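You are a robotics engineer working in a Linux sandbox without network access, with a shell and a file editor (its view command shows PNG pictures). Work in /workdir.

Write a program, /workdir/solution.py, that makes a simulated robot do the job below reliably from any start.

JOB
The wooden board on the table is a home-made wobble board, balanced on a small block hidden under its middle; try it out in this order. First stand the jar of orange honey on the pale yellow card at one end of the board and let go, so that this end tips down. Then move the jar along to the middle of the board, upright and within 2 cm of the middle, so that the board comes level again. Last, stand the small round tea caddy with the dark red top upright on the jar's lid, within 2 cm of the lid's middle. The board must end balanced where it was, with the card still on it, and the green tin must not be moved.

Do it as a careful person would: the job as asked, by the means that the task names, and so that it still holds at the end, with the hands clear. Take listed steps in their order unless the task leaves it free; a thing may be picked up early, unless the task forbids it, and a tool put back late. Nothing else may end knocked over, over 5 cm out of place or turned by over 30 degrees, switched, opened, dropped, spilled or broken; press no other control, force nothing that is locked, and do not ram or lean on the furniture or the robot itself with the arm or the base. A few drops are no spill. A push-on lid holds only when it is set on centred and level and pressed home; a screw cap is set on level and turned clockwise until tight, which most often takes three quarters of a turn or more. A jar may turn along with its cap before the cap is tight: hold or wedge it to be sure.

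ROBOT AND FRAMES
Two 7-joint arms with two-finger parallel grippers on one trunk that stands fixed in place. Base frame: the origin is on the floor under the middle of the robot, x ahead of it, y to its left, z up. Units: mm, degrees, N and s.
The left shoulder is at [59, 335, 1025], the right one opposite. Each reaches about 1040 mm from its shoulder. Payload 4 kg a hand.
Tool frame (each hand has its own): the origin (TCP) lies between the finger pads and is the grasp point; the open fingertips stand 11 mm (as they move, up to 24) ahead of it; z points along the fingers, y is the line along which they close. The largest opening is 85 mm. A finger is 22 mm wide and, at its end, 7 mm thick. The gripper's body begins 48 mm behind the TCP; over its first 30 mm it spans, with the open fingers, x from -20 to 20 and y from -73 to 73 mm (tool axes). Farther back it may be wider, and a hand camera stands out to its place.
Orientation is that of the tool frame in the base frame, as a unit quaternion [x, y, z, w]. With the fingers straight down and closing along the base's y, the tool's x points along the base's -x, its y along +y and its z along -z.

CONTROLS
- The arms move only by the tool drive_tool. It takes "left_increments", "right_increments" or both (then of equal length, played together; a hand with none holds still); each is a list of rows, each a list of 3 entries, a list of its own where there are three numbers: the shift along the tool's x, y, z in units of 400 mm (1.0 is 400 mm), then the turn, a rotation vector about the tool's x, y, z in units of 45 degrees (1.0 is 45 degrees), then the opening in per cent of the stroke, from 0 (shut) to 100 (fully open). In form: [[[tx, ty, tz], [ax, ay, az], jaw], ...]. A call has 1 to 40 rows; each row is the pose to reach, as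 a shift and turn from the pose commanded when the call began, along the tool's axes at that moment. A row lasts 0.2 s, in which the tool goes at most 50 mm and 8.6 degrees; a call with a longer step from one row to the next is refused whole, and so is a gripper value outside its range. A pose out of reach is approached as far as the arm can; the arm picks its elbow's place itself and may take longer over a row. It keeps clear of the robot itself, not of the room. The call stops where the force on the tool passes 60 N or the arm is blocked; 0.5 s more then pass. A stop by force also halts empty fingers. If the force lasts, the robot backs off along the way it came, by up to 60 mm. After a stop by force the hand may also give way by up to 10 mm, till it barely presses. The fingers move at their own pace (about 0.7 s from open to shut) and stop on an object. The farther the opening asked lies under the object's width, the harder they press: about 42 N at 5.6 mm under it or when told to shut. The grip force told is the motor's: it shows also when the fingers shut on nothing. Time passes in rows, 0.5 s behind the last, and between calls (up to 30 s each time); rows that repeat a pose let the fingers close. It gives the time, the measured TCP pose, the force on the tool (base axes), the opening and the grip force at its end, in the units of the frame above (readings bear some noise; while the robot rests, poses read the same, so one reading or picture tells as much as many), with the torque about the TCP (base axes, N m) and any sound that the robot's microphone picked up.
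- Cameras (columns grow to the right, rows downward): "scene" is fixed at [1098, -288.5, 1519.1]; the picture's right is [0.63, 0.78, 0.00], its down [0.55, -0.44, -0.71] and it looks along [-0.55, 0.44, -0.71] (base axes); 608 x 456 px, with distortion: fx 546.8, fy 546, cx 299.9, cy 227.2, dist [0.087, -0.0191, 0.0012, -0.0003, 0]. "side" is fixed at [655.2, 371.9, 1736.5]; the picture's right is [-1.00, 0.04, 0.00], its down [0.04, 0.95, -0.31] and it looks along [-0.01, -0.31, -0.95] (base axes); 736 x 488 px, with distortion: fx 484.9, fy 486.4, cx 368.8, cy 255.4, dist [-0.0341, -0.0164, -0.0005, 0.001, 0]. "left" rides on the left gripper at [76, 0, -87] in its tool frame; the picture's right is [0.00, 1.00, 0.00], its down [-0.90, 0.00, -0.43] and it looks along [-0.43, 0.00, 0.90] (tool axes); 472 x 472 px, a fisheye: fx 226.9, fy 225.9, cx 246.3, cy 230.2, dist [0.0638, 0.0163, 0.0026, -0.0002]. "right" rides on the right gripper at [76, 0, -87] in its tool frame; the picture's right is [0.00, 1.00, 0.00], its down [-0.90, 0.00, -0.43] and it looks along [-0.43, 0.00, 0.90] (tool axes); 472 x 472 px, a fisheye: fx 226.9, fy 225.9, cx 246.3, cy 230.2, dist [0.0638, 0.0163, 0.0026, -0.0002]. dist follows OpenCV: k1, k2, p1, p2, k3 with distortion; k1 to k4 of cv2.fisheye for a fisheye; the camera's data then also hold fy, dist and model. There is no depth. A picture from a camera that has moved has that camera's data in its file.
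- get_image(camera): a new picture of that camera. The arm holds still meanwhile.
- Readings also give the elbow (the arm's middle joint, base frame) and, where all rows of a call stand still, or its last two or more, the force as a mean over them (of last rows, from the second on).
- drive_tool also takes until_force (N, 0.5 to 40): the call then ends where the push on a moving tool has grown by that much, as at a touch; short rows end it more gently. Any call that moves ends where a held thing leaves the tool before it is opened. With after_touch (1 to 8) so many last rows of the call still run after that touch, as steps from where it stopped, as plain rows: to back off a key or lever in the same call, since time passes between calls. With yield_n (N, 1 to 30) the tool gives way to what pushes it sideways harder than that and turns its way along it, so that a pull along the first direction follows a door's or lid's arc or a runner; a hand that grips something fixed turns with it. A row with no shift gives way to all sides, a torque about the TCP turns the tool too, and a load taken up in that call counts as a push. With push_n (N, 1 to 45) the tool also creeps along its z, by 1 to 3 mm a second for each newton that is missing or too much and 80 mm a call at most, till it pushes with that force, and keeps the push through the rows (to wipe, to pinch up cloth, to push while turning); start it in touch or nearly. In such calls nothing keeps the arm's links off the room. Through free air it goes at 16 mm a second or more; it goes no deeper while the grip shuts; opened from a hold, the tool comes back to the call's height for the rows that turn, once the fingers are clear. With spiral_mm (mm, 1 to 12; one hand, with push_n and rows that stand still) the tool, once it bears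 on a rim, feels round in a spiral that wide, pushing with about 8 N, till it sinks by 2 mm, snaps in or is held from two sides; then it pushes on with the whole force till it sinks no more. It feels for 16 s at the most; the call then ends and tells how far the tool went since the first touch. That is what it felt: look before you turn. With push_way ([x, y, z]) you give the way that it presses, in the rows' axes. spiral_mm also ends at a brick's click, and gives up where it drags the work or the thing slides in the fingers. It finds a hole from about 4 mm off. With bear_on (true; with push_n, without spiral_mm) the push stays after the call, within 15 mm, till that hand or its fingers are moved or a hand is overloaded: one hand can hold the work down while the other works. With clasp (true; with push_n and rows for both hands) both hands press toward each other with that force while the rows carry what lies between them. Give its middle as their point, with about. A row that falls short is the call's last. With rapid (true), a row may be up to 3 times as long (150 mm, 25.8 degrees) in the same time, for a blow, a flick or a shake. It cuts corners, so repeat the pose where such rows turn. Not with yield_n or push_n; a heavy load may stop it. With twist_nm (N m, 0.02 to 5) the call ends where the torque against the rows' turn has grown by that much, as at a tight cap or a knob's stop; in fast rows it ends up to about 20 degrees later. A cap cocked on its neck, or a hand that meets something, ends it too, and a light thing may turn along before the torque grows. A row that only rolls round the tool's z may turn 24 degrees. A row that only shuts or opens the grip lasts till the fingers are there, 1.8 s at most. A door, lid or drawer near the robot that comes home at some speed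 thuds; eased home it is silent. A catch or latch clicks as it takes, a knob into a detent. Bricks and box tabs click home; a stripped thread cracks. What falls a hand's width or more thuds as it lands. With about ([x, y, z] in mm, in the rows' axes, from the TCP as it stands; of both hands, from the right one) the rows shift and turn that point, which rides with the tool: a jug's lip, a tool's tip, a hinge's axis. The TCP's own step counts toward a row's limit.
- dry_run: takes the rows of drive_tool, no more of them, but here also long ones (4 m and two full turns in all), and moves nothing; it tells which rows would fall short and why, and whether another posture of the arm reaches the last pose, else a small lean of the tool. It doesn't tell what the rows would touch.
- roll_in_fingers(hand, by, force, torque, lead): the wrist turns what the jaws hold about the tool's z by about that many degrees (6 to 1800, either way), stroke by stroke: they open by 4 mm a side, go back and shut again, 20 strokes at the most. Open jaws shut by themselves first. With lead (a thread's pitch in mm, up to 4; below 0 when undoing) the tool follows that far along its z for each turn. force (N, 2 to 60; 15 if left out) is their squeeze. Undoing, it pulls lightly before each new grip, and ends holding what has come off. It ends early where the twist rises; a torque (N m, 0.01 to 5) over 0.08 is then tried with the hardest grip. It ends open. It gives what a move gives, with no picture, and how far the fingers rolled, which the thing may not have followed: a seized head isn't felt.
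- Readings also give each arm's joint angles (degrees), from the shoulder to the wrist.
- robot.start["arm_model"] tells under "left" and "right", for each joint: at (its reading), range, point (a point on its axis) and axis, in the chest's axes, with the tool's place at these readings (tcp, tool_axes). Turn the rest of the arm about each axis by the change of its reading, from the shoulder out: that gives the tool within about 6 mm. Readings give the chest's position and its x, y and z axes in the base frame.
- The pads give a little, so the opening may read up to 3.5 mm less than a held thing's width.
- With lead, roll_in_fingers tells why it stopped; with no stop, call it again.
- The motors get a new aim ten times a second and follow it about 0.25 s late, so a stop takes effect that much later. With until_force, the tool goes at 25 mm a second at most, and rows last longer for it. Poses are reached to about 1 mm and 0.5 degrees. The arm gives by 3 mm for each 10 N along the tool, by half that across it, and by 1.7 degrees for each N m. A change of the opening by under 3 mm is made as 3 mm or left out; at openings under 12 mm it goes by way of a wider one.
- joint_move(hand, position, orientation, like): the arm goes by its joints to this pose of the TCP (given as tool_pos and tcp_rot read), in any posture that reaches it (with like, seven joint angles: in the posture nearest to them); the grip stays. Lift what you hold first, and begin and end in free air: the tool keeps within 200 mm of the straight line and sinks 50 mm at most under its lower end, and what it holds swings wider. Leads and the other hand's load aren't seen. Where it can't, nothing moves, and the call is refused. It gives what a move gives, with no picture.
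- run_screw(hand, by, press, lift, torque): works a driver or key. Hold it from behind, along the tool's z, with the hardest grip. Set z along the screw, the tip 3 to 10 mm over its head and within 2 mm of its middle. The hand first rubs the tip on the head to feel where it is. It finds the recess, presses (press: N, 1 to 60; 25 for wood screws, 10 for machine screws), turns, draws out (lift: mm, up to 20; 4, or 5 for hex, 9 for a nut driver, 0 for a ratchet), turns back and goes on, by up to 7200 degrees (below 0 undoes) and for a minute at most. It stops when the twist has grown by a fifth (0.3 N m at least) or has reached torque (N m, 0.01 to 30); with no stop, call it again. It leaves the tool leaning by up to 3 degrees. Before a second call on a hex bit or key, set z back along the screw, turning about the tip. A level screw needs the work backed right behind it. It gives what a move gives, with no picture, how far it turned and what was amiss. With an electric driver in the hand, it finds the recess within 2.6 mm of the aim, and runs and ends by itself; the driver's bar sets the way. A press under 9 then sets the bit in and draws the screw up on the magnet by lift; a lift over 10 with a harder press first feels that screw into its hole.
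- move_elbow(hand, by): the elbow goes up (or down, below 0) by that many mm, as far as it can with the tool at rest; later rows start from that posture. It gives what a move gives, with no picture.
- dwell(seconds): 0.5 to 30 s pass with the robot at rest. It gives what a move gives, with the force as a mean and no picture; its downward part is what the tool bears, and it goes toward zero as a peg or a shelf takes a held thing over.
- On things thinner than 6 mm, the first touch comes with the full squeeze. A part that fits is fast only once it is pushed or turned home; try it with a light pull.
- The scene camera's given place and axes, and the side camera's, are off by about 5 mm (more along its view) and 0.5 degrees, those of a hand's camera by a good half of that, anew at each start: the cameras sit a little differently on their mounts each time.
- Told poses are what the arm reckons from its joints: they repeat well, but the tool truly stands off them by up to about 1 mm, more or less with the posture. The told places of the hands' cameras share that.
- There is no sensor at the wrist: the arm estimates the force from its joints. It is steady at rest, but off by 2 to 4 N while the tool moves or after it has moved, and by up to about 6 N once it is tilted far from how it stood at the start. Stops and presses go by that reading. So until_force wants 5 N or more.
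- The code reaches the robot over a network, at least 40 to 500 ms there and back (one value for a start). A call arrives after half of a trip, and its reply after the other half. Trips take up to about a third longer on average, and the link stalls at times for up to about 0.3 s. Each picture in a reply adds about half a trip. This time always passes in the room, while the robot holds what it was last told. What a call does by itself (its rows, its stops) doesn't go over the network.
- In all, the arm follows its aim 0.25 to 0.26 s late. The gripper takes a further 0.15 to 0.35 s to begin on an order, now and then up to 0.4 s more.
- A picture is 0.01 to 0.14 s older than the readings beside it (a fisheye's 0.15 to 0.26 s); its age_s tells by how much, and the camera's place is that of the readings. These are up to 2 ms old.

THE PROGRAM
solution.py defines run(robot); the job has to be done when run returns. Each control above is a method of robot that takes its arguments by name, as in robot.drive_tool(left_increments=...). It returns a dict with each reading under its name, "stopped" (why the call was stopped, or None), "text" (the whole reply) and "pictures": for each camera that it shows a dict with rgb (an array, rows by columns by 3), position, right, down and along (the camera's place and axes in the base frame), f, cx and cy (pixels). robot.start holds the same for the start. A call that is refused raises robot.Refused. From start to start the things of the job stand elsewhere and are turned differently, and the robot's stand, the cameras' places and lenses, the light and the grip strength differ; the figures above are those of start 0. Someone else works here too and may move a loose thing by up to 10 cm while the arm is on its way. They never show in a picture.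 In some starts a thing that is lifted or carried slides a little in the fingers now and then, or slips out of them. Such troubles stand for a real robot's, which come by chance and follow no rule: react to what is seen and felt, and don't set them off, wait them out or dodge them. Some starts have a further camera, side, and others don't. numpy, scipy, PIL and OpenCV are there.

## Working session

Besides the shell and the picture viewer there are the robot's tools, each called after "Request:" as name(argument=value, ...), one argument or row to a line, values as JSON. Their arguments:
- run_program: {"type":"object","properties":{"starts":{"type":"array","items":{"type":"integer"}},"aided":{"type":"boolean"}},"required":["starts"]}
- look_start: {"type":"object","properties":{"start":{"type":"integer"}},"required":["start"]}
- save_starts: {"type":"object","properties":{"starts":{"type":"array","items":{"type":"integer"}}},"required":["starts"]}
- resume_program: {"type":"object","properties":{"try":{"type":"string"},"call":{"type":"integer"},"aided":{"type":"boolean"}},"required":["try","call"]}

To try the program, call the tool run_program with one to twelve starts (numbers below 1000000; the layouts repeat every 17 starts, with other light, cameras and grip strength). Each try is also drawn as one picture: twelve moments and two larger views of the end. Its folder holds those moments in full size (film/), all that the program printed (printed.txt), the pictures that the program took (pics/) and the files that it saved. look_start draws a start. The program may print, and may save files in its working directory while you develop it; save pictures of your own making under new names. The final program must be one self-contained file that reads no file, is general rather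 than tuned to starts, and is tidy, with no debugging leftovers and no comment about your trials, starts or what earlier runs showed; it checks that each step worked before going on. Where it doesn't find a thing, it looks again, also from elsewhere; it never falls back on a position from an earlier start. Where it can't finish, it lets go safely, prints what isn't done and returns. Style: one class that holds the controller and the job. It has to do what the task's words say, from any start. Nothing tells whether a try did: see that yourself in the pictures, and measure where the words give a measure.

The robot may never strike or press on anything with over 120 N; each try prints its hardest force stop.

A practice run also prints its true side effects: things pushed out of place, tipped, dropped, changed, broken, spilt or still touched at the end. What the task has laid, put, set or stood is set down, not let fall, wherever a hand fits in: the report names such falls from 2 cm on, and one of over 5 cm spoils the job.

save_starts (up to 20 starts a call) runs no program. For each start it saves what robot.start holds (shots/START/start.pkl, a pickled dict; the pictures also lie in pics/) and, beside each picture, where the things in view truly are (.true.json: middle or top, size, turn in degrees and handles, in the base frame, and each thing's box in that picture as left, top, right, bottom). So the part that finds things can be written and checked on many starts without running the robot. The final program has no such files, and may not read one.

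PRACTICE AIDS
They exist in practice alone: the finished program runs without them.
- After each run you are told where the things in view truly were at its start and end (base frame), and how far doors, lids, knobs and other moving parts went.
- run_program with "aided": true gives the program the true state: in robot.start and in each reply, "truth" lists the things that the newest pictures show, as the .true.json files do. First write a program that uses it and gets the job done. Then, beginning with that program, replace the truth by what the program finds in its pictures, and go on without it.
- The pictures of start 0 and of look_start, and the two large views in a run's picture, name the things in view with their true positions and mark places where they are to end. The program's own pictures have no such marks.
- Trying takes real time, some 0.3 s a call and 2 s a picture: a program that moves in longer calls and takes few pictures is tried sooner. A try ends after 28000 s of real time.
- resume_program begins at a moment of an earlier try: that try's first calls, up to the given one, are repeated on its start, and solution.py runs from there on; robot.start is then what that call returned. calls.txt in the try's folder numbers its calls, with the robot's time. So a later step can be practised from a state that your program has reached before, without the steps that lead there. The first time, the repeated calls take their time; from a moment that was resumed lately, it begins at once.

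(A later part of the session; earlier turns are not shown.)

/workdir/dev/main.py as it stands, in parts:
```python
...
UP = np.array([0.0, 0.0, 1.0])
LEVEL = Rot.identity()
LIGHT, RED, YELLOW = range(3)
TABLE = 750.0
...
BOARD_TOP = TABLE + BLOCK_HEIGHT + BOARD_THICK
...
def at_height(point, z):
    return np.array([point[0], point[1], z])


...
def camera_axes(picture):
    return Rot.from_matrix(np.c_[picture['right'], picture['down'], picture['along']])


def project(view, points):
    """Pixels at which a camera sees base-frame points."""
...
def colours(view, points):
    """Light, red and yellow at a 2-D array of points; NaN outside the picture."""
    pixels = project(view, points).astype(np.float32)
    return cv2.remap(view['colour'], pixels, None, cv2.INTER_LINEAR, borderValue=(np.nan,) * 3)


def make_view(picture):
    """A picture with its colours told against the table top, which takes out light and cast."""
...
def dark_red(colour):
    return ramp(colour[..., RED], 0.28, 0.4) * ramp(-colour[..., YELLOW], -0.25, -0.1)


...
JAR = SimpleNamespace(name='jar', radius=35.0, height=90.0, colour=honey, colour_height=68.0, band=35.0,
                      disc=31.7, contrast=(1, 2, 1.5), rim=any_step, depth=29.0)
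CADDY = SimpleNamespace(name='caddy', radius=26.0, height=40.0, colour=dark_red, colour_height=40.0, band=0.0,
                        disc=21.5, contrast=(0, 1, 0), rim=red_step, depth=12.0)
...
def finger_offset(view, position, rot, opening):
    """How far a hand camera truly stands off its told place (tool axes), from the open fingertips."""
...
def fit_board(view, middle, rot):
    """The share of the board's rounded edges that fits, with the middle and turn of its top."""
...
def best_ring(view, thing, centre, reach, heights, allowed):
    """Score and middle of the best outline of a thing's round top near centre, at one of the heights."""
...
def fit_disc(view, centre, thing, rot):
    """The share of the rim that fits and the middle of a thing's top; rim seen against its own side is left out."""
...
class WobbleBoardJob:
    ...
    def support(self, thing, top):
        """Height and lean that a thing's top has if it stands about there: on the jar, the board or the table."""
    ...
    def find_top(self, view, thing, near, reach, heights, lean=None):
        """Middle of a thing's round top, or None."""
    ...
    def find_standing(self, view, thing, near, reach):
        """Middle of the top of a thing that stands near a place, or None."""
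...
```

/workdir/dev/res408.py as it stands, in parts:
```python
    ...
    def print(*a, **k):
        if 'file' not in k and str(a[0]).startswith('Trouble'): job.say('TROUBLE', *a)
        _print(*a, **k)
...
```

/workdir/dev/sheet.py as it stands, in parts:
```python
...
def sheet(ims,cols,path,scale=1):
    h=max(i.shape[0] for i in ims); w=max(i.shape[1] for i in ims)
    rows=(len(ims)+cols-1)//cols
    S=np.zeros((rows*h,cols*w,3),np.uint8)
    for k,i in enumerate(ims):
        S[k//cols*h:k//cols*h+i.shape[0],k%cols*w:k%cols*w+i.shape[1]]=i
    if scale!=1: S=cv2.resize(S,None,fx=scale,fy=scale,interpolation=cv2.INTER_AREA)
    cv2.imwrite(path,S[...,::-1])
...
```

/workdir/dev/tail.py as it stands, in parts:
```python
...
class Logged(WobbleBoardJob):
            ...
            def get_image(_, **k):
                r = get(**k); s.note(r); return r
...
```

Request:
run_program(
  starts=[510,511,512,513,514,515,516,517,518,519,520,521],
)

```text
start 510: the program ran to its end; ended at 110 s after 100 calls; force stops 0; side effects: none; picture: runs/031_start510/film.png
truly, at the start (base frame, mm): sealed jar of orchard honey middle [700.0, -153.0, 795.0], turned -130.0 degrees; time card 11 middle [783.0, 0.0, 778.0], turned 137.0 degrees; bread board middle [780.0, 50.0, 771.0], turned 180.0 degrees; caddy of black tea middle [779.0, 402.0, 770.0], turned 130.0 degrees
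truly, at the end (base frame, mm): sealed jar of orchard honey middle [781.0, 50.0, 824.0], turned -129.0 degrees; time card 11 middle [783.0, 1.0, 778.0], turned 137.0 degrees; bread board middle [780.0, 51.0, 771.0], turned 180.0 degrees; caddy of black tea middle [782.0, 50.0, 889.0], turned 129.0 degrees; tin of peas middle [950.0, -312.0, 805.0], turned 180.0 degrees
Done.

start 511: the program ran to its end; ended at 120 s after 92 calls; force stops 0; side effects: none; picture: runs/031_start511/film.png
truly, at the start (base frame, mm): sealed jar of orchard honey middle [586.0, -272.0, 795.0], turned -130.0 degrees; time card 11 middle [772.0, -25.0, 778.0], turned 132.0 degrees; bread board middle [780.0, 0.0, 771.0], turned 180.0 degrees; caddy of black tea middle [533.0, 47.0, 770.0], turned 79.0 degrees
truly, at the end (base frame, mm): sealed jar of orchard honey middle [781.0, 1.0, 824.0], turned -129.0 degrees; time card 11 middle [773.0, -24.0, 778.0], turned 132.0 degrees; bread board middle [781.0, 1.0, 771.0], turned 179.0 degrees; caddy of black tea middle [782.0, 2.0, 889.0], turned 78.0 degrees; tin of peas middle [950.0, -361.0, 805.0], turned 180.0 degrees
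Done.

start 512: the program ran to its end; ended at 163 s after 120 calls; force stops 0; side effects: none; picture: runs/031_start512/film.png
truly, at the start (base frame, mm): sealed jar of orchard honey middle [695.0, -262.0, 795.0], turned 45.0 degrees; time card 11 middle [798.0, -69.0, 778.0], turned 33.0 degrees; bread board middle [780.0, 0.0, 771.0], turned 180.0 degrees; caddy of black tea middle [777.0, 284.0, 770.0], turned -68.0 degrees
truly, at the end (base frame, mm): sealed jar of orchard honey middle [779.0, 3.0, 823.0], turned 74.0 degrees; time card 11 middle [798.0, -68.0, 778.0], turned 33.0 degrees; bread board middle [780.0, 0.0, 771.0], turned -180.0 degrees; caddy of black tea middle [781.0, 6.0, 888.0], turned -67.0 degrees; tin of peas middle [950.0, -401.0, 805.0], turned 180.0 degrees
Trouble: the jar has slid in the fingers.
Done.

start 513: the program ran to its end; ended at 117 s after 100 calls; force stops 0; side effects: none; picture: runs/031_start513/film.png
truly, at the start (base frame, mm): sealed jar of orchard honey middle [800.0, -233.0, 795.0], turned -14.0 degrees; time card 11 middle [763.0, 64.0, 778.0], turned 65.0 degrees; bread board middle [780.0, 100.0, 771.0], turned 180.0 degrees; caddy of black tea middle [887.0, 294.0, 770.0], turned -135.0 degrees
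truly, at the end (base frame, mm): sealed jar of orchard honey middle [778.0, 99.0, 824.0], turned -17.0 degrees; time card 11 middle [764.0, 64.0, 778.0], turned 65.0 degrees; bread board middle [781.0, 100.0, 771.0], turned 180.0 degrees; caddy of black tea middle [777.0, 98.0, 889.0], turned -135.0 degrees
Done.

start 514: the program ran to its end; ended at 112 s after 91 calls; force stops 0; side effects: none; picture: runs/031_start514/film.png
truly, at the start (base frame, mm): sealed jar of orchard honey middle [566.0, -157.0, 795.0], turned 75.0 degrees; time card 11 middle [761.0, -70.0, 778.0], turned 107.0 degrees; bread board middle [780.0, -50.0, 771.0], turned 180.0 degrees; caddy of black tea middle [752.0, 224.0, 770.0], turned 44.0 degrees
truly, at the end (base frame, mm): sealed jar of orchard honey middle [780.0, -49.0, 824.0], turned 73.0 degrees; time card 11 middle [761.0, -70.0, 778.0], turned 107.0 degrees; bread board middle [780.0, -50.0, 771.0], turned 180.0 degrees; caddy of black tea middle [782.0, -48.0, 889.0], turned 45.0 degrees; tin of peas middle [920.0, -350.0, 805.0], turned 180.0 degrees
Done.

start 515: the program ran to its end; ended at 134 s after 96 calls; force stops 0; side effects: none; picture: runs/031_start515/film.png
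truly, at the start (base frame, mm): sealed jar of orchard honey middle [723.0, -288.0, 795.0], turned 177.0 degrees; time card 11 middle [751.0, -104.0, 778.0], turned -173.0 degrees; bread board middle [780.0, -50.0, 771.0], turned 180.0 degrees; caddy of black tea middle [625.0, 157.0, 770.0], turned 50.0 degrees
truly, at the end (base frame, mm): sealed jar of orchard honey middle [781.0, -48.0, 824.0], turned 178.0 degrees; time card 11 middle [751.0, -102.0, 778.0], turned -174.0 degrees; bread board middle [781.0, -49.0, 771.0], turned 179.0 degrees; caddy of black tea middle [781.0, -49.0, 889.0], turned 50.0 degrees; tin of peas middle [950.0, -428.0, 805.0], turned 180.0 degrees
Done.

start 516: the program ran to its end; ended at 706 s after 522 calls; force stops 0; side effects: caddy black tipped; caddy black was dropped, not set down; picture: runs/031_start516/film.png
truly, at the start (base frame, mm): sealed jar of orchard honey middle [673.0, -171.0, 795.0], turned 39.0 degrees; time card 11 middle [780.0, -30.0, 778.0], turned -90.0 degrees; bread board middle [780.0, 50.0, 771.0], turned 180.0 degrees; caddy of black tea middle [720.0, 337.0, 770.0], turned 0.0 degrees
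truly, at the end (base frame, mm): sealed jar of orchard honey middle [784.0, 47.0, 823.0], turned 29.0 degrees; time card 11 middle [771.0, -32.0, 778.0], turned -99.0 degrees; bread board middle [784.0, 47.0, 771.0], turned 171.0 degrees; caddy of black tea middle [699.0, 212.0, 781.0], turned 6.0 degrees; tin of peas middle [950.0, -361.0, 805.0], turned 180.0 degrees
Trouble: the caddy has slid in the fingers.
Trouble: stopped in row 4 (left hand): the held thing left the tool; the commanded pose is now the measured one.
Trouble: nothing is felt under the caddy.
Trouble: stopped in row 4 (left hand): the held thing left the tool; the commanded pose is now the measured one.
Trouble: nothing is felt under the caddy.
Trouble: nothing is felt under the caddy.
Trouble: nothing is felt under the caddy.
Trouble: nothing is felt under the caddy.
Trouble: stopped in row 4 (left hand): the held thing left the tool; the commanded pose is now the measured one.
Trouble: stopped in row 4 (left hand): the held thing left the tool; the commanded pose is now the measured one.
Trouble: the fingers could not be brought round the caddy.
Trouble: the fingers could not be brought round the caddy.
Trouble: the fingers could not be brought round the caddy.
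Not done: the caddy is not on the jar.

start 517: the program ran to its end; ended at 175 s after 123 calls; force stops 0; side effects: none; picture: runs/031_start517/film.png
truly, at the start (base frame, mm): sealed jar of orchard honey middle [611.0, -307.0, 795.0], turned -82.0 degrees; time card 11 middle [771.0, -95.0, 778.0], turned -173.0 degrees; bread board middle [780.0, -50.0, 771.0], turned -180.0 degrees; caddy of black tea middle [582.0, -55.0, 770.0], turned -147.0 degrees
truly, at the end (base frame, mm): sealed jar of orchard honey middle [779.0, -50.0, 824.0], turned -66.0 degrees; time card 11 middle [771.0, -95.0, 778.0], turned -174.0 degrees; bread board middle [780.0, -50.0, 771.0], turned 180.0 degrees; caddy of black tea middle [780.0, -49.0, 889.0], turned -147.0 degrees; tin of peas middle [883.0, -350.0, 805.0], turned -180.0 degrees
Trouble: stopped in row 4 (right hand): the held thing left the tool; the commanded pose is now the measured one.
Done.

start 518: the program ran to its end; ended at 99 s after 93 calls; force stops 0; side effects: none; picture: runs/031_start518/film.png
truly, at the start (base frame, mm): sealed jar of orchard honey middle [761.0, -364.0, 795.0], turned -54.0 degrees; time card 11 middle [748.0, -71.0, 778.0], turned 32.0 degrees; bread board middle [780.0, 0.0, 771.0], turned 180.0 degrees; caddy of black tea middle [834.0, 291.0, 770.0], turned -14.0 degrees
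truly, at the end (base frame, mm): sealed jar of orchard honey middle [782.0, 0.0, 823.0], turned -58.0 degrees; time card 11 middle [746.0, -67.0, 778.0], turned 28.0 degrees; bread board middle [780.0, 0.0, 771.0], turned 180.0 degrees; caddy of black tea middle [783.0, 0.0, 888.0], turned -13.0 degrees; tin of peas middle [950.0, -336.0, 805.0], turned 180.0 degrees
Done.

start 519: the program ran to its end; ended at 105 s after 95 calls; force stops 0; side effects: none; picture: runs/031_start519/film.png
truly, at the start (base frame, mm): sealed jar of orchard honey middle [637.0, -353.0, 795.0], turned 146.0 degrees; time card 11 middle [754.0, -88.0, 778.0], turned -159.0 degrees; bread board middle [780.0, -50.0, 771.0], turned 180.0 degrees; caddy of black tea middle [686.0, 357.0, 770.0], turned -161.0 degrees
truly, at the end (base frame, mm): sealed jar of orchard honey middle [779.0, -51.0, 824.0], turned 145.0 degrees; time card 11 middle [753.0, -87.0, 778.0], turned -160.0 degrees; bread board middle [780.0, -49.0, 771.0], turned 179.0 degrees; caddy of black tea middle [777.0, -52.0, 889.0], turned -156.0 degrees
Done.

start 520: the program ran to its end; ended at 113 s after 101 calls; force stops 0; side effects: none; picture: runs/031_start520/film.png
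truly, at the start (base frame, mm): sealed jar of orchard honey middle [647.0, -266.0, 795.0], turned 46.0 degrees; time card 11 middle [796.0, -82.0, 778.0], turned -99.0 degrees; bread board middle [780.0, 0.0, 771.0], turned 180.0 degrees; caddy of black tea middle [544.0, 85.0, 770.0], turned 29.0 degrees
truly, at the end (base frame, mm): sealed jar of orchard honey middle [781.0, 1.0, 823.0], turned 47.0 degrees; time card 11 middle [796.0, -82.0, 778.0], turned -99.0 degrees; bread board middle [780.0, 0.0, 771.0], turned 180.0 degrees; caddy of black tea middle [781.0, 0.0, 888.0], turned 30.0 degrees; tin of peas middle [950.0, -392.0, 805.0], turned 180.0 degrees
Done.

start 521: the program ran to its end; ended at 94 s after 95 calls; force stops 0; side effects: none; picture: runs/031_start521/film.png
truly, at the start (base frame, mm): sealed jar of orchard honey middle [673.0, -282.0, 795.0], turned -13.0 degrees; time card 11 middle [765.0, -89.0, 778.0], turned 55.0 degrees; bread board middle [780.0, -50.0, 771.0], turned 180.0 degrees; caddy of black tea middle [621.0, -50.0, 770.0], turned 172.0 degrees
truly, at the end (base frame, mm): sealed jar of orchard honey middle [779.0, -46.0, 824.0], turned -16.0 degrees; time card 11 middle [765.0, -88.0, 778.0], turned 54.0 degrees; bread board middle [780.0, -49.0, 771.0], turned 179.0 degrees; caddy of black tea middle [778.0, -45.0, 889.0], turned 172.0 degrees
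Done.
```

View /workdir/runs/031_start516/film.png

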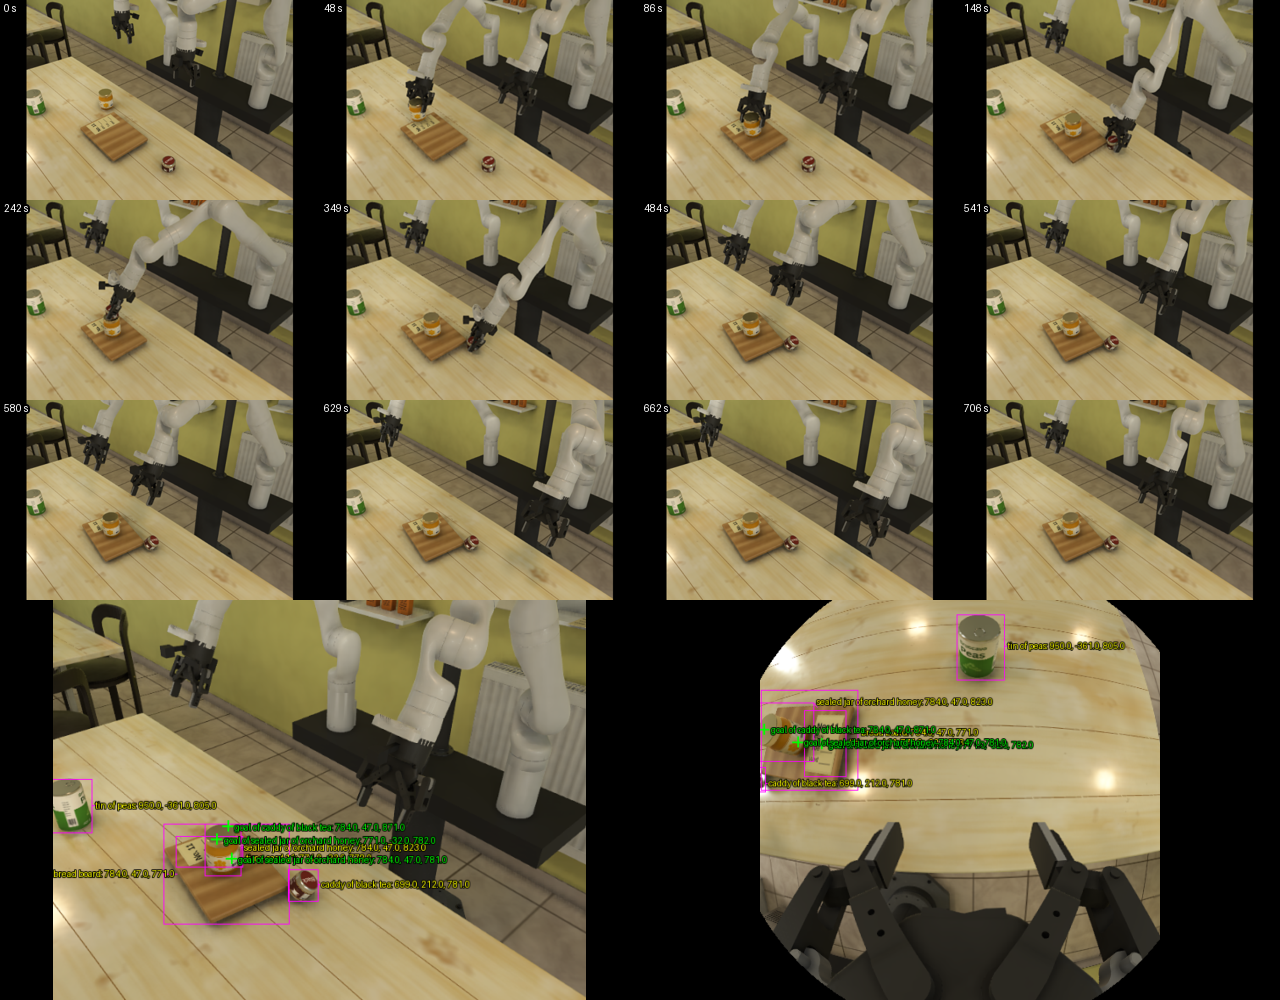

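```bash
cd /workdir; awk '{printf "%s:%s:%s ", $1,$2,substr($4,1,1)}' runs/031_start516/calls.txt | cut -c1-4200; echo; ls runs/031_start516/pics/*.png | xargs -n1 basename | tr '\n' ' ' | cut -c1-2500; cat runs/031_start516/pics/004_left.json
```

```text
1:3.0:d 2:6.4:d 3:6.5:g 4:10.1:d 5:13.3:d 6:13.6:g 7:13.9:g 8:14.2:g 9:14.6:g 10:14.9:g 11:18.0:d 12:18.2:g 13:21.6:d 14:23.6:d 15:23.8:g 16:25.3:d 17:25.5:g 18:27.0:d 19:27.9:d 20:28.0:g 21:29.8:d 22:30.0:g 23:31.5:d 24:31.7:g 25:35.7:d 26:35.9:g 27:38.2:d 28:38.4:g 29:39.9:d 30:40.0:g 31:42.3:d 32:42.5:g 33:43.8:d 34:44.0:g 35:45.3:d 36:45.5:g 37:46.8:d 38:47.0:g 39:48.2:d 40:48.5:g 41:49.8:d 42:50.0:g 43:51.4:d 44:51.6:g 45:52.9:d 46:53.1:g 47:56.4:d 48:57.8:d 49:59.2:d 50:60.3:d 51:61.6:d 52:61.8:g 53:63.7:d 54:63.9:g 55:65.3:d 56:65.5:g 57:69.8:d 58:69.9:g 59:71.5:d 60:71.8:g 61:73.8:d 62:74.1:g 63:75.3:d 64:75.5:g 65:77.0:d 66:77.2:g 67:78.4:d 68:78.8:g 69:80.8:d 70:81.0:g 71:83.6:d 72:85.8:d 73:87.3:d 74:88.4:d 75:89.7:d 76:89.9:g 77:93.8:d 78:95.8:d 79:96.0:g 80:97.9:d 81:98.1:g 82:102.1:d 83:102.3:g 84:104.3:d 85:104.6:g 86:105.8:d 87:106.1:g 88:107.3:d 89:107.5:g 90:109.9:d 91:110.1:g 92:111.6:d 93:113.3:d 94:114.6:d 95:115.9:d 96:117.4:d 97:117.6:g 98:120.5:d 99:120.7:g 100:123.2:d 101:123.3:g 102:127.7:d 103:127.9:g 104:130.1:d 105:130.3:g 106:131.6:d 107:132.0:g 108:133.2:d 109:133.4:g 110:135.0:d 111:136.5:d 112:138.2:d 113:139.7:d 114:139.9:g 115:142.0:d 116:142.2:g 117:144.0:d 118:144.2:g 119:148.4:d 120:149.7:d 121:151.2:d 122:153.4:d 123:154.8:d 124:155.1:g 125:156.8:d 126:157.0:g 127:161.0:d 128:161.2:g 129:163.1:d 130:163.3:g 131:164.5:d 132:164.8:g 133:166.0:d 134:166.2:g 135:167.8:d 136:168.0:g 137:168.4:g 138:171.0:d 139:171.2:g 140:175.6:d 141:176.5:d 142:182.0:d 143:190.6:d 144:192.3:d 145:193.6:d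 146:195.8:d 147:197.3:d 148:197.5:g 149:199.6:d 150:199.8:g 151:202.2:d 152:202.5:g 153:206.8:d 154:207.0:g 155:208.9:d 156:209.1:g 157:210.5:d 158:210.7:g 159:212.0:d 160:212.2:g 161:213.9:d 162:215.5:d 163:217.4:d 164:218.9:d 165:219.1:g 166:222.0:d 167:222.3:g 168:224.7:d 169:224.9:g 170:228.9:d 171:229.2:g 172:231.4:d 173:231.6:g 174:232.8:d 175:233.0:g 176:234.3:d 177:234.4:g 178:236.1:d 179:236.3:g 180:236.7:g 181:238.6:d 182:238.7:g 183:242.4:d 184:243.3:d 185:248.6:d 186:257.2:d 187:258.9:d 188:260.4:d 189:262.6:d 190:264.2:d 191:264.4:g 192:266.6:d 193:266.8:g 194:269.2:d 195:269.4:g 196:273.8:d 197:274.0:g 198:275.8:d 199:276.0:g 200:277.2:d 201:277.5:g 202:278.8:d 203:278.9:g 204:280.6:d 205:280.9:g 206:281.3:g 207:283.1:d 208:283.3:g 209:286.8:d 210:287.9:d 211:293.3:d 212:302.0:d 213:303.7:d 214:304.9:d 215:307.2:d 216:309.4:d 217:309.6:g 218:311.7:d 219:311.9:g 220:314.3:d 221:314.5:g 222:318.9:d 223:319.1:g 224:320.9:d 225:321.2:g 226:322.6:d 227:322.9:g 228:324.1:d 229:324.3:g 230:326.3:d 231:326.5:g 232:326.9:g 233:329.5:d 234:329.7:g 235:334.0:d 236:334.9:d 237:340.2:d 238:349.0:d 239:350.7:d 240:352.0:d 241:354.3:d 242:356.6:d 243:356.7:g 244:359.6:d 245:359.8:g 246:362.2:d 247:362.4:g 248:366.4:d 249:366.6:g 250:368.5:d 251:368.6:g 252:370.1:d 253:370.3:g 254:371.6:d 255:371.8:g 256:373.1:d 257:373.3:g 258:375.0:d 259:375.2:g 260:375.5:g 261:377.6:d 262:377.8:g 263:381.2:d 264:382.1:d 265:387.4:d 266:396.0:d 267:397.7:d 268:399.0:d 269:400.5:d 270:402.7:d 271:402.9:g 272:406.0:d 273:406.2:g 274:407.9:d 275:408.1:g 276:412.4:d 277:412.5:g 278:414.6:d 279:414.8:g 280:416.2:d 281:416.4:g 282:417.7:d 283:417.9:g 284:419.6:d 285:421.1:d 286:423.0:d 287:425.3:d 288:425.5:g 289:427.7:d 290:427.9:g 291:430.3:d 292:430.5:g 293:434.5:d 294:434.7:g 295:436.9:d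 296:437.1:g 297:438.7:d 298:438.8:g 299:440.8:d 300:441.7:d 301:443.4:d 302:445.0:d 303:447.3:d 304:447.5:g 305:449.7:d 306:449.9:g 307:452.6:d 308:454.3:d 309:454.5:g 310:454.8:g 311:455.2:g 312:455.5:g 313:458.3:d 314:460.1:d 315:462.0:d 316:462.2:g 317:465.0:d 318:466.8:d 319:467.0:g 320:467.3:g 321:467.6:g 322:467.9:g 323:469.7:d 324:472.2:d 325:473.9:d 326:474.1:g 327:476.0:d 328:476.2:g 329:476.5:g 330:476.8:g 331:477.1:g 332:479.5:d 333:479.7:g 334:481.8:d 335:484.2:d 336:484.4:g 337:484.7:g 338:485.0:g 339:485.3:g 340:487.9:d 341:490.4:d 342:492.1:d 343:492.3:g 344:494.8:d 345:497.3:d 346:497.5:g 347:497.9:g 348:498.2:g 349:498.5:g 350:500.3:d 351:502.3:d 352:504.1:d 353:504.3:g 354:506.4:d 355:506.6:g 356:506.9:g 357:507.2:g 358:507.5:g 359:510.1:d 360:510.3:g 361:512.3:d 362:514.0:d 363:514.2:g 364:514.5:g 365:514.8:g 366:515.0:g 

000_left.png 000_right.png 000_scene.png 000_side.png 004_left.png 008_right.png 009_scene.png 010_right.png 011_left.png 012_side.png 014_left.png 018_right.png 020_right.png 024_right.png 026_right.png 028_right.png 031_right.png 033_right.png 035_right.png 038_right.png 040_right.png 042_right.png 044_right.png 047_right.png 049_right.png 051_right.png 053_right.png 061_right.png 063_right.png 065_right.png 068_right.png 070_right.png 072_right.png 075_right.png 077_right.png 079_right.png 082_right.png 089_right.png 093_left.png 095_left.png 098_left.png 100_left.png 102_left.png 104_left.png 107_left.png 114_left.png 116_left.png 119_left.png 121_left.png 124_left.png 126_left.png 128_left.png 134_left.png 136_left.png 138_left.png 145_left.png 148_left.png 150_left.png 152_left.png 154_left.png 157_left.png 159_left.png 160_left.png 162_left.png 173_left.png 175_left.png 178_left.png 180_left.png 182_left.png 184_left.png 186_left.png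 192_left.png 194_left.png 196_left.png 199_left.png 201_left.png 203_left.png 205_left.png 207_left.png 208_left.png 210_left.png 221_left.png 223_left.png 225_left.png 228_left.png 230_left.png 232_left.png 234_left.png 236_left.png 237_left.png 239_left.png 250_left.png 252_left.png 254_left.png 256_left.png 258_left.png 260_left.png 262_left.png 265_left.png 266_left.png 268_left.png 278_left.png 280_left.png 282_left.png 284_left.png 287_left.png 289_left.png 291_left.png 293_left.png 295_left.png 296_left.png 298_left.png 308_left.png 310_left.png 312_left.png 314_left.png 316_left.png 318_left.png 321_left.png 326_left.png 328_left.png 330_left.png 332_left.png 334_left.png 336_left.png 343_left.png 345_left.png 348_scene.png 349_right.png 350_left.png 351_side.png 355_left.png 358_scene.png 359_right.png 360_left.png 361_side.png 365_left.png 367_scene.png 368_right.png 369_left.png 370_side.png 372_left.png 375_scene.png 376_right.png 377_left.png 378_side.png 382_left.png 385_scene.png 386_right.png 387_left.png 388_side.png 392_left.png 394_scene.png 395_right.png 396_left.png 397_side.png 399_left.png 402_scene.png 403_right.png 404_left.png 405_side.png 409_left.png 411_left.png 414_scene.png 415_right.png 416_left.png 417_side.png 421_left.png 423_scene.png 424_right.png 425_left.png 426_side.png 428_left.png 431_scene.png 432_right.png 433_left.png 434_side.png 438_left.png 441_scene.png 442_right.png 443_left.png 444_side.png 448_left.png 450_scene.png 451_right.png 452_left.png 453_side.png 455_left.png 
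{"position": [647.6, 339.6, 1109.3], "right": [-0.0078, -1.0, 0.003], "down": [-0.9992, 0.0077, -0.0383], "along": [0.0383, -0.0032, -0.9992], "f": 226.9, "cx": 246.3, "cy": 230.2, "fy": 225.9, "dist": [0.0638, 0.0163, 0.0026, -0.0002], "model": "fisheye", "age_s": 0.239}
```

```bash
cd /workdir; cat > dev/pics.py <<'EOF'
import sys,glob,os,json; sys.path.insert(0,'dev')
import cv2; from sheet import sheet
d=sys.argv[1]; ims=[]
for k in sys.argv[2:]:
    f=glob.glob(d+'/pics/%03d_*.png'%int(k))[0]
    im=cv2.imread(f)[...,::-1].copy(); j=json.load(open(f[:-3]+'json')) if os.path.exists(f[:-3]+'json') else {'position':[0,0,0]}
    cv2.putText(im,k+' '+' '.join('%.0f'%v for v in j['position']),(5,25),0,.7,(255,0,0),2); ims.append(im)
sheet(ims,min(4,len(ims)),'dev/v1.png',.8)
EOF
python dev/pics.py runs/031_start516 100 102 104 107 121 124 126 128 157 159 160 162
```

```text
(no output)
```

View /workdir/dev/v1.png

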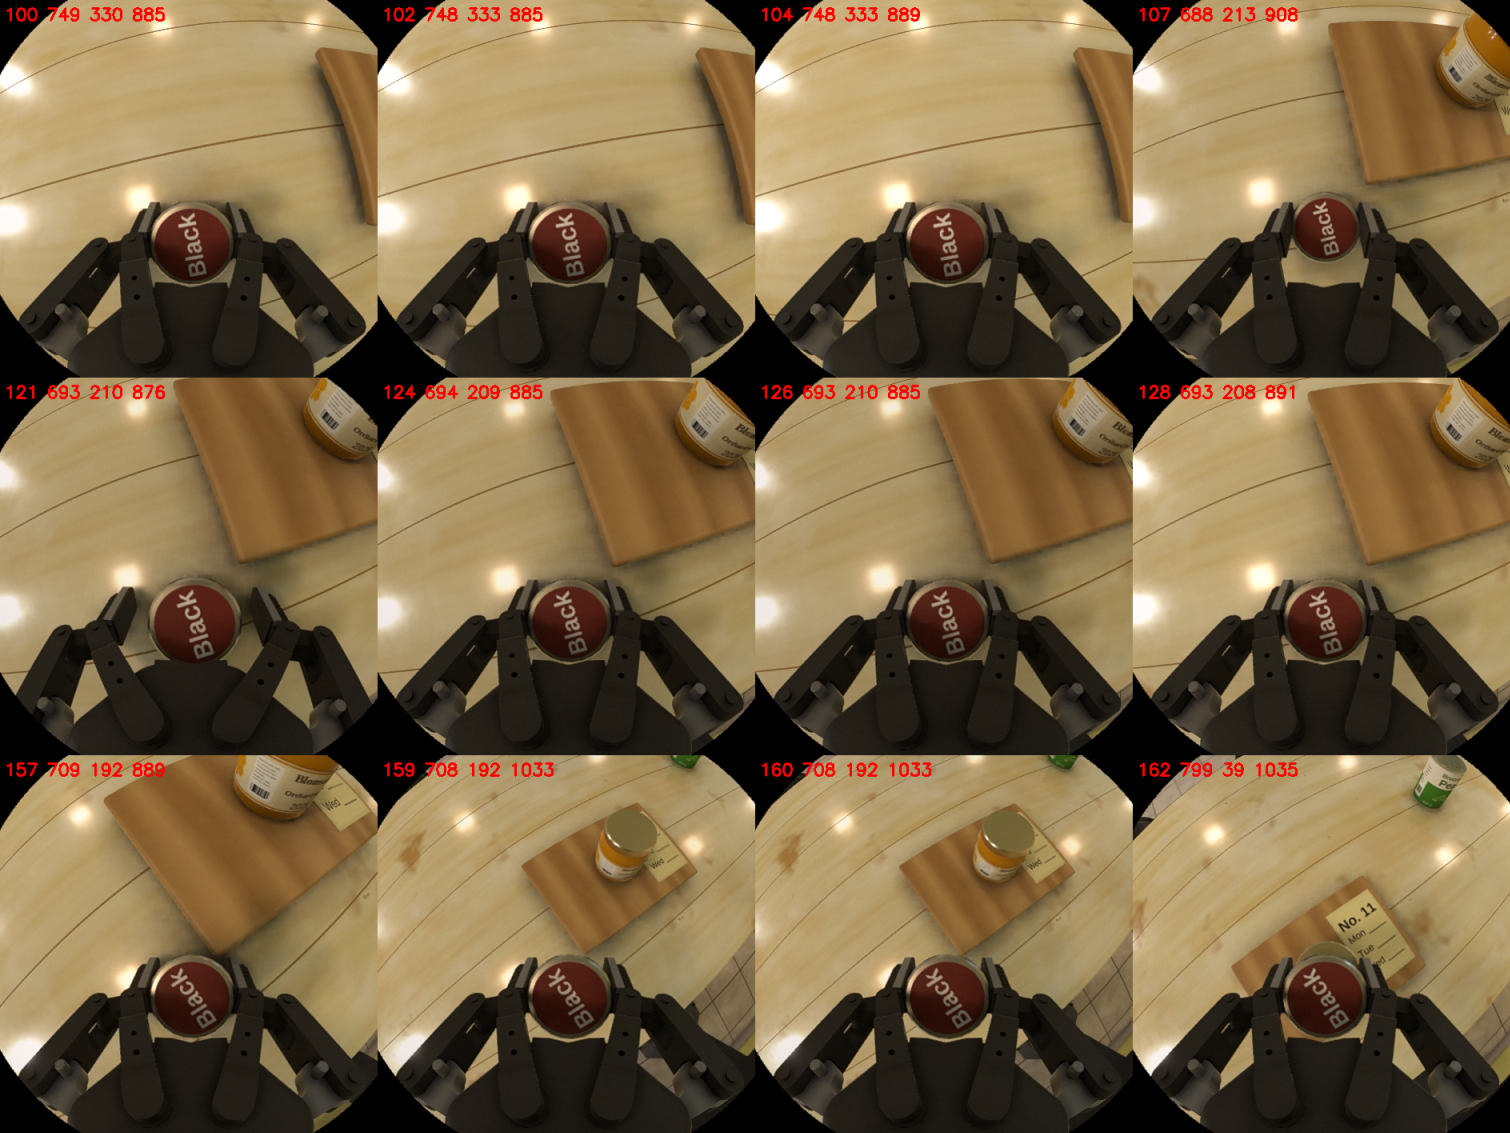

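```bash
cd /workdir; cat > dev/peek.py <<'EOF'
def run(robot):
    s = robot.start
    print({k: v for k, v in s.items() if k.startswith('left') and 'joint' not in k}, s.get('stopped'))
    r = robot.get_image(camera='side')
    print([(o['name'][:10], o['centre'], o['tilt']) for o in r['truth']])
EOF
cp dev/peek.py solution.py
```

```text
(no output)
```

Request:
resume_program(
  try="031_start516",
  call=140,
  aided=true,
)

```text
start 516: the program ran to its end; ended at 176 s after 1 calls; force stops 0; side effects: caddy black is still touched; picture: runs/032_start516/film.png
truly, at the start (base frame, mm): sealed jar of orchard honey middle [673.0, -171.0, 795.0], turned 39.0 degrees; time card 11 middle [780.0, -30.0, 778.0], turned -90.0 degrees; bread board middle [780.0, 50.0, 771.0], turned 180.0 degrees; caddy of black tea middle [720.0, 337.0, 770.0], turned 0.0 degrees
truly, at the end (base frame, mm): sealed jar of orchard honey middle [781.0, 50.0, 823.0], turned 37.0 degrees; time card 11 middle [779.0, -31.0, 778.0], turned -91.0 degrees; bread board middle [781.0, 49.0, 771.0], turned 179.0 degrees; caddy of black tea middle [774.0, 54.0, 893.0], turned -3.0 degrees; tin of peas middle [950.0, -361.0, 805.0], turned 180.0 degrees
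{'left_tool_pos': [779.0, 50.1, 896.1], 'left_tcp_rot': [0.918, -0.302, 0.245, 0.08], 'left_force': [1.7, 1.3, 1.1], 'left_ft_torque': [-0.02, 0.4, -0.26], 'left_gripper_width': 51.7, 'left_grip_force': 20.8, 'left_elbow': [382.0, 244.0, 1282.0]} None
[('sealed jar', [781.0, 50.0, 823.0], 0), ('time card ', [779.0, -31.0, 778.0], 0), ('bread boar', [781.0, 49.0, 771.0], 0), ('caddy of b', [774.0, 54.0, 892.0], 0), ('tin of pea', [950.0, -361.0, 805.0], 0)]
```

Request:
resume_program(
  try="031_start516",
  call=141,
  aided=true,
)

```text
start 516: the program ran to its end; ended at 177 s after 1 calls; force stops 0; side effects: caddy black is still touched; picture: runs/033_start516/film.png
truly, at the start (base frame, mm): sealed jar of orchard honey middle [673.0, -171.0, 795.0], turned 39.0 degrees; time card 11 middle [780.0, -30.0, 778.0], turned -90.0 degrees; bread board middle [780.0, 50.0, 771.0], turned 180.0 degrees; caddy of black tea middle [720.0, 337.0, 770.0], turned 0.0 degrees
truly, at the end (base frame, mm): sealed jar of orchard honey middle [781.0, 50.0, 823.0], turned 37.0 degrees; time card 11 middle [779.0, -31.0, 778.0], turned -91.0 degrees; bread board middle [781.0, 49.0, 771.0], turned 179.0 degrees; caddy of black tea middle [775.0, 54.0, 896.0], turned -3.0 degrees; tin of peas middle [950.0, -361.0, 805.0], turned 180.0 degrees
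{'left_tool_pos': [779.3, 49.7, 899.6], 'left_tcp_rot': [0.918, -0.302, 0.245, 0.08], 'left_force': [0.1, 1.6, 0.3], 'left_ft_torque': [-0.1, 0.07, -0.4], 'left_gripper_width': 51.7, 'left_grip_force': 20.8, 'left_elbow': [381.0, 243.0, 1283.0]} None
[('sealed jar', [781.0, 50.0, 823.0], 0), ('time card ', [779.0, -31.0, 778.0], 0), ('bread boar', [781.0, 49.0, 771.0], 0), ('caddy of b', [775.0, 53.0, 896.0], 0), ('tin of pea', [950.0, -361.0, 805.0], 0)]
```

```bash
cd /workdir; cat dev/data.py | head -40; cat > dev/off516.py <<'EOF'
import sys, json, glob; sys.path.insert(0, 'dev')
import main; from main import *
np.set_printoptions(precision=1, suppress=True)
d = 'runs/031_start516/pics/'
def pic(n):
    f = glob.glob(d + '%03d_*.png' % n)[0] if isinstance(n, int) else d + n + '.png'
    j = json.load(open(f[:-3] + 'json')); j['rgb'] = cv2.imread(f)[..., ::-1].copy(); return j
job = WobbleBoardJob.__new__(WobbleBoardJob); job.tops = {}
mount_pos = np.array([76., 0, -87]); 
p0 = pic('000_left'); print(p0.keys())
for n in (89, 114, 134, 145, 173, 192, 221, 250):
    v = make_view(pic(n))
    job.board = np.array([780., 50, 778]), LEVEL
    share, m, r = fit_board(v, *job.board); job.board = m, r
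    print(n, v['position'], 'board %.2f' % share, m, r.as_rotvec(degrees=True))
    floors = np.add([TABLE, BOARD_TOP - 8, BOARD_TOP], 90)
    s, top = best_ring(v, JAR, at_height(m, floors[0]), 200, floors, lambda p: cv2.blur(dark_red(colours(v, p)), (25, 25)) <= .3)
    sh, t2 = fit_disc(v, top, JAR, LEVEL)
    print('    ring %.2f' % s, top, 'disc %.2f' % sh, t2, job.support(JAR, t2)[0], job.find_standing(v, JAR, m, 200))
EOF
python dev/off516.py; python dev/pics.py runs/031_start516 89 114 134 145
```

```text
import json,glob,pickle,cv2,numpy as np,os
def key(n): return [k for k in('jar','card','board','caddy','tin') if k in n][0]
def loadpic(f):
    p=json.load(open(f[:-4]+'.json'))
    p={k:(np.array(v) if isinstance(v,list) else v) for k,v in p.items()}
    p['rgb']=cv2.imread(f)[...,::-1].copy(); return p
def run(d):
    fs=[f for f in sorted(glob.glob(d+'/pics/*.png')) if not os.path.basename(f).startswith('000_')]
    L=json.load(open(d+'/log.json'))
    out=[]
    for f,l in zip(fs,L):
        assert l['cam'] in f,(f,l['cam'])
        out.append(dict(l,file=f))
    return out
def shot(s):
    d=pickle.load(open(f'shots/{s}/start.pkl','rb')); T={}
    for f in glob.glob(f'shots/{s}/pics/*.true.json'):
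        for o in json.load(open(f))['things']: T[key(o['name'])]=o
    return d,T
def project(pic,P):
    d=np.asarray(P,float)-pic['position']
    x,y,z=d@pic['right'],d@pic['down'],d@pic['along']; k=pic['dist']
    if pic['model']=='fisheye':
        r=np.hypot(x,y)+1e-9; t=np.arctan2(r,z); t2=t*t
        s=t*(1+t2*(k[0]+t2*(k[1]+t2*(k[2]+t2*k[3]))))/r; u,v=x*s,y*s
    else:
        x,y=x/z,y/z; r2=x*x+y*y; s=1+r2*(k[0]+r2*(k[1]+r2*k[4]))
        u=x*s+2*k[2]*x*y+k[3]*(r2+2*x*x); v=y*s+k[2]*(r2+2*y*y)+2*k[3]*x*y
    return np.stack([pic['cx']+pic['f']*u,pic['cy']+pic['fy']*v],-1)
def sample(img,uv):
    sh=uv.shape[:-1]; uv=uv.reshape(-1,2).astype(np.float32); n=len(uv); pad=(-n)%1000
    uv=np.r_[uv,np.zeros((pad,2),np.float32)].reshape(-1,1000,2)
    o=cv2.remap(img,uv,None,cv2.INTER_LINEAR); return o.reshape(-1,*img.shape[2:])[:n].reshape(*sh,*img.shape[2:])
dict_keys(['position', 'right', 'down', 'along', 'f', 'cx', 'cy', 'fy', 'dist', 'model', 'age_s', 'rgb'])
89 [ 725.    17.3 1082.8] board 0.92 [780.7  51.3 778.6] [-0.1  0.3  0.6]
    ring 0.82 [781.4  52.7 868. ] disc 1.00 [779.9  51.3 873.9] 868.0047178348996 [781.5  52.2 868. ]
114 [ 721.3   71.3 1079.8] board 0.95 [782.8  52.5 770.2] [ 0.5 -0.2  0. ]
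    ring 0.80 [782.3  54.1 860. ] disc 0.92 [780.6  54.  867.1] 868.006152060007 [780.4  54.  868. ]
134 [ 725.1   71.5 1080.1] board 0.91 [782.5  52.4 769.7] [ 0.8 -0.   0.1]
    ring 0.78 [782.3  54.9 860. ] disc 0.86 [779.2  54.  870. ] 868.0291735947054 [779.7  53.8 868. ]
145 [ 710.8  195.  1070.9] board 0.92 [785.   52.9 769.8] [ 0.3  0.1 -1.3]
    ring 0.75 [784.1  57.  860. ] disc 1.00 [783.1  58.4 863.6] 868.030222760694 [781.6  61.3 868. ]
173 [ 725.7   72.1 1080.2] board 0.91 [784.   51.8 769.7] [ 0.6 -0.  -1.3]
    ring 0.80 [783.7  53.5 860. ] disc 0.92 [781.6  53.  867.1] 868.0193014844829 [781.4  53.1 868. ]
192 [ 727.2   70.8 1079.8] board 0.92 [783.7  51.8 769.1] [ 0.8 -0.  -1.1]
    ring 0.79 [782.7  53.3 860. ] disc 0.88 [781.   53.1 867.4] 868.0263017770707 [780.9  53.2 868. ]
221 [ 727.9   70.8 1079.6] board 0.93 [783.4  50.8 768.1] [ 0.6  0.1 -2.7]
    ring 0.78 [783.3  52.5 860. ] disc 0.90 [780.8  52.3 867.1] 868.026995102189 [780.6  52.4 868. ]
250 [ 726.5   72.3 1081.3] board 0.92 [784.   52.5 769.6] [ 0.7  0.  -2.5]
    ring 0.79 [783.9  54.1 860. ] disc 0.86 [781.5  53.8 868. ] 868.0252534692085 [781.4  53.8 868. ]
```

View /workdir/dev/v1.png

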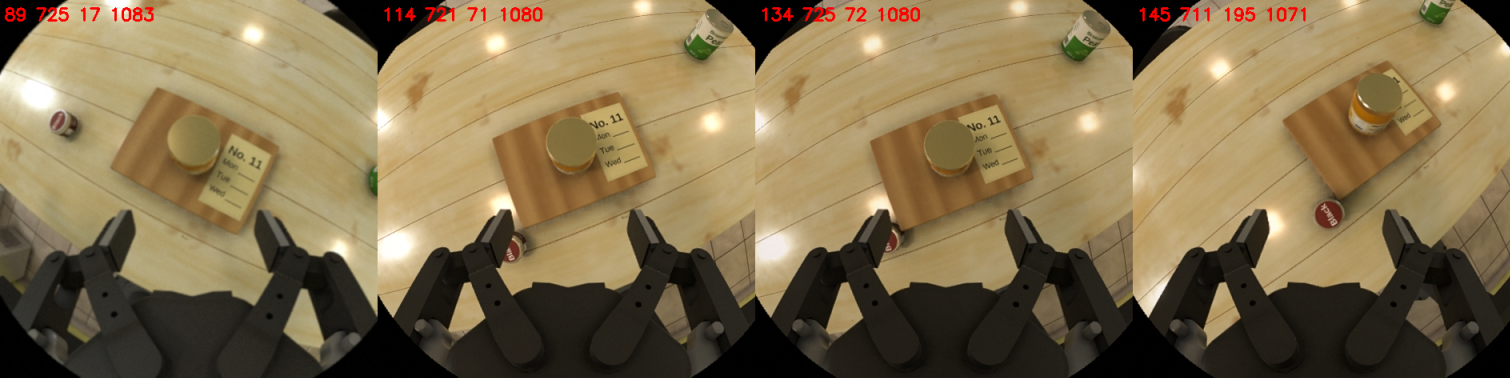

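```bash
cd /workdir; cat > dev/off516b.py <<'EOF'
exec(open('dev/off516.py').read().split('for n in')[0])
def tool(v, hand):
    p0 = pic('000_' + hand)
    return p0
import pickle
S = pickle.load(open('shots/516/start.pkl', 'rb'))
for hand, n in (('left', 4), ('right', 8)):
    pos, rot = np.array(S[hand + '_tool_pos']), Rot.from_quat(S[hand + '_tcp_rot']); p0 = S['pictures'][hand]
    place, axes = rot.inv().apply(p0['position'] - pos), rot.inv() * camera_axes(p0)
    def look(n, off=np.zeros(3)):
        v = make_view(pic(n)); r = camera_axes(v) * axes.inv(); v['tool'] = v['position'] - r.apply(place), r
        v['position'] += r.apply(off); return v
    v = look(n); off = finger_offset(v, *v['tool'], S[hand + '_gripper_width'])
    print(hand, 'place', place, 'offset', off, 'open', S[hand + '_gripper_width'], 'f', v['f'])
    if hand == 'left':
        for o in (np.zeros(3), off):
            for n in (93, 95, 98, 100, 102, 104, 121, 124, 126, 157, 159, 162):
                v = look(n, o); p, r = v['tool']; e = p + 12 * UP
                job.board = np.array([780., 50, 778]), LEVEL
                if n < 98: e = np.array([720, 337, 790.])
                t = job.find_top(v, CADDY, e, 25, e[2] - np.arange(-15, 45, 3), LEVEL)
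                print(n, p, t, None if t is None else t - p)
            print()
EOF
```

```text
(no output)
```

Request:
save_starts(
  starts=[516],
)

```text
shots/516: start.pkl, pics/000_scene.true.json, pics/000_right.true.json, pics/000_left.true.json, pics/000_side.true.json
```

```bash
cd /workdir; python dev/off516b.py
```

```text
dict_keys(['position', 'right', 'down', 'along', 'f', 'cx', 'cy', 'fy', 'dist', 'model', 'age_s', 'rgb'])
left place [ 75.6   0.2 -84.9] offset [0.5 2.5 6.8] open 85.2 f 226.9
93 [729.3 341.7 960.3] [722.4 341.5 776. ] [  -6.9   -0.2 -184.3]
95 [726.9 339.4 824.9] [722.7 340.  780.8] [ -4.2   0.5 -44.1]
98 [726.2 337.5 764.7] [722.9 339.8 781.3] [-3.3  2.2 16.7]
100 [727.4 334.5 773.5] [723.6 338.2 781.3] [-3.8  3.7  7.8]
102 [726.3 337.3 773.8] [722.5 341.  781.5] [-3.8  3.7  7.7]
104 [725.  338.8 778.3] [721.3 342.4 786.3] [-3.7  3.6  8.1]
121 [671.2 216.5 764.6] [668.4 218.6 781.3] [-2.8  2.1 16.7]
124 [672.7 215.2 773.7] [669.1 219.3 781.6] [-3.6  4.   7.8]
126 [670.6 216.1 773.9] [667.1 220.1 781.8] [-3.5  4.   7.9]
157 [689.6 205.6 777.6] [688.7 210.  785.6] [-0.9  4.3  8. ]
159 [690.3 206.  922.1] [689.3 210.3 930. ] [-1.   4.3  8. ]
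162 [781.1  52.2 923.3] [780.1  56.5 931.2] [-1.   4.3  7.9]

93 [729.3 341.7 960.3] [725.7 338.4 770.6] [  -3.6   -3.3 -189.7]
95 [726.9 339.4 824.9] [726.  336.8 775.1] [ -0.9  -2.6 -49.8]
98 [726.2 337.5 764.7] [726.2 336.6 775.7] [-0.  -0.9 11. ]
100 [727.4 334.5 773.5] [726.8 335.  775.7] [-0.5  0.5  2.2]
102 [726.3 337.3 773.8] [725.8 337.8 776. ] [-0.5  0.5  2.2]
104 [725.  338.8 778.3] [724.6 339.3 780.7] [-0.5  0.5  2.4]
121 [671.2 216.5 764.6] [671.3 215.1 775.7] [ 0.1 -1.3 11.1]
124 [672.7 215.2 773.7] [672.1 215.8 776. ] [-0.6  0.6  2.3]
126 [670.6 216.1 773.9] [670.  216.6 776.2] [-0.6  0.5  2.3]
157 [689.6 205.6 777.6] [690.2 205.7 780. ] [0.6 0.  2.4]
159 [690.3 206.  922.1] [690.9 206.1 924.4] [0.6 0.  2.4]
162 [781.1  52.2 923.3] [781.7  52.2 925.7] [0.6 0.  2.3]

right place [ 76.1  -0.4 -87.3] offset [-1.8  2.2 -1. ] open 85.2 f 226.9
```

```bash
cd /workdir; cat > dev/off516c.py <<'EOF'
exec(open('dev/off516b.py').read().split("for hand, n in")[0])
hand, n = 'left', 4
pos, rot = np.array(S[hand + '_tool_pos']), Rot.from_quat(S[hand + '_tcp_rot']); p0 = S['pictures'][hand]
place, axes = rot.inv().apply(p0['position'] - pos), rot.inv() * camera_axes(p0)
view = make_view(pic(n)); rot = camera_axes(view) * axes.inv(); position = view['position'] - rot.apply(place)
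half = 85.2 / 2 + 0.7
run = np.linspace(0, 1, 8)[:, None]
tip = [9, half, 11] + run * [-18, 0, 0]
lower = [-11, half, 9] + run * [0, 0, -20]
upper = [11, half + 7, 8] + run * [0, 0, -14]
outward = np.repeat([[0, 0, 1.5], [-1.5, 0, 0], [0, 1, 0]], len(run), 0)
points, outward = (np.r_[a, a * [1, -1, 1]] for a in (np.r_[tip, lower, upper], outward))
for z in range(-16, 11, 1):
    shifts = np.stack(np.meshgrid(np.arange(-12, 12.1, .5), np.arange(-8, 8.1, .5), [z], indexing='ij'), -1).reshape(-1, 3)
    free, dark = (colours(view, position + (points + side * outward - shifts[:, None]) @ rot.as_matrix().T) for side in (1, -1))
    score = np.nan_to_num(np.tanh(free - dark)[..., LIGHT]).mean(1)
    print(shifts[score.argmax()], '%.3f' % score.max())
ims = []
for off in ([0.5, 2.5, 6.8], [0, 0, 0], [4, 2.5, -8]):
    im = cv2.resize(pic(n)['rgb'], None, fx=4, fy=4, interpolation=cv2.INTER_CUBIC)
    for u, v in project(view, position + rot.apply(points - off)): cv2.circle(im, (int(u * 4 + 1.5), int(v * 4 + 1.5)), 2, (255, 0, 0), -1)
    ims.append(im[960:1400, 400:1600])
cv2.imwrite('dev/v1.png', np.vstack(ims)[..., ::-1])
EOF
python dev/off516c.py
```

```text
dict_keys(['position', 'right', 'down', 'along', 'f', 'cx', 'cy', 'fy', 'dist', 'model', 'age_s', 'rgb'])
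[  9.   1. -16.] 0.299
[  9.    5.5 -15. ] 0.295
[  9.    5.5 -14. ] 0.277
[  3.    3.5 -13. ] 0.298
[  3.    3.5 -12. ] 0.350
[  3.    3.5 -11. ] 0.393
[  3.    3.5 -10. ] 0.406
[ 3.   3.5 -9. ] 0.374
[ 2.5  3.5 -8. ] 0.317
[ 1.  2. -7.] 0.291
[ 1.  2. -6.] 0.280
[-1.  1. -5.] 0.270
[-1.5  0.5 -4. ] 0.275
[-1.5  0.5 -3. ] 0.275
[ 6. -1. -2.] 0.286
[ 6. -1. -1.] 0.299
[ 6.  -1.5  0. ] 0.304
[ 5.5 -1.5  1. ] 0.309
[ 5.5 -1.5  2. ] 0.298
[1.  2.5 3. ] 0.302
[0.5 2.5 4. ] 0.306
[0.5 2.5 5. ] 0.315
[0.5 2.5 6. ] 0.325
[0.5 2.5 7. ] 0.338
[0.5 2.5 8. ] 0.334
[0.5 2.5 9. ] 0.331
[ 0.5  2.5 10. ] 0.323
```

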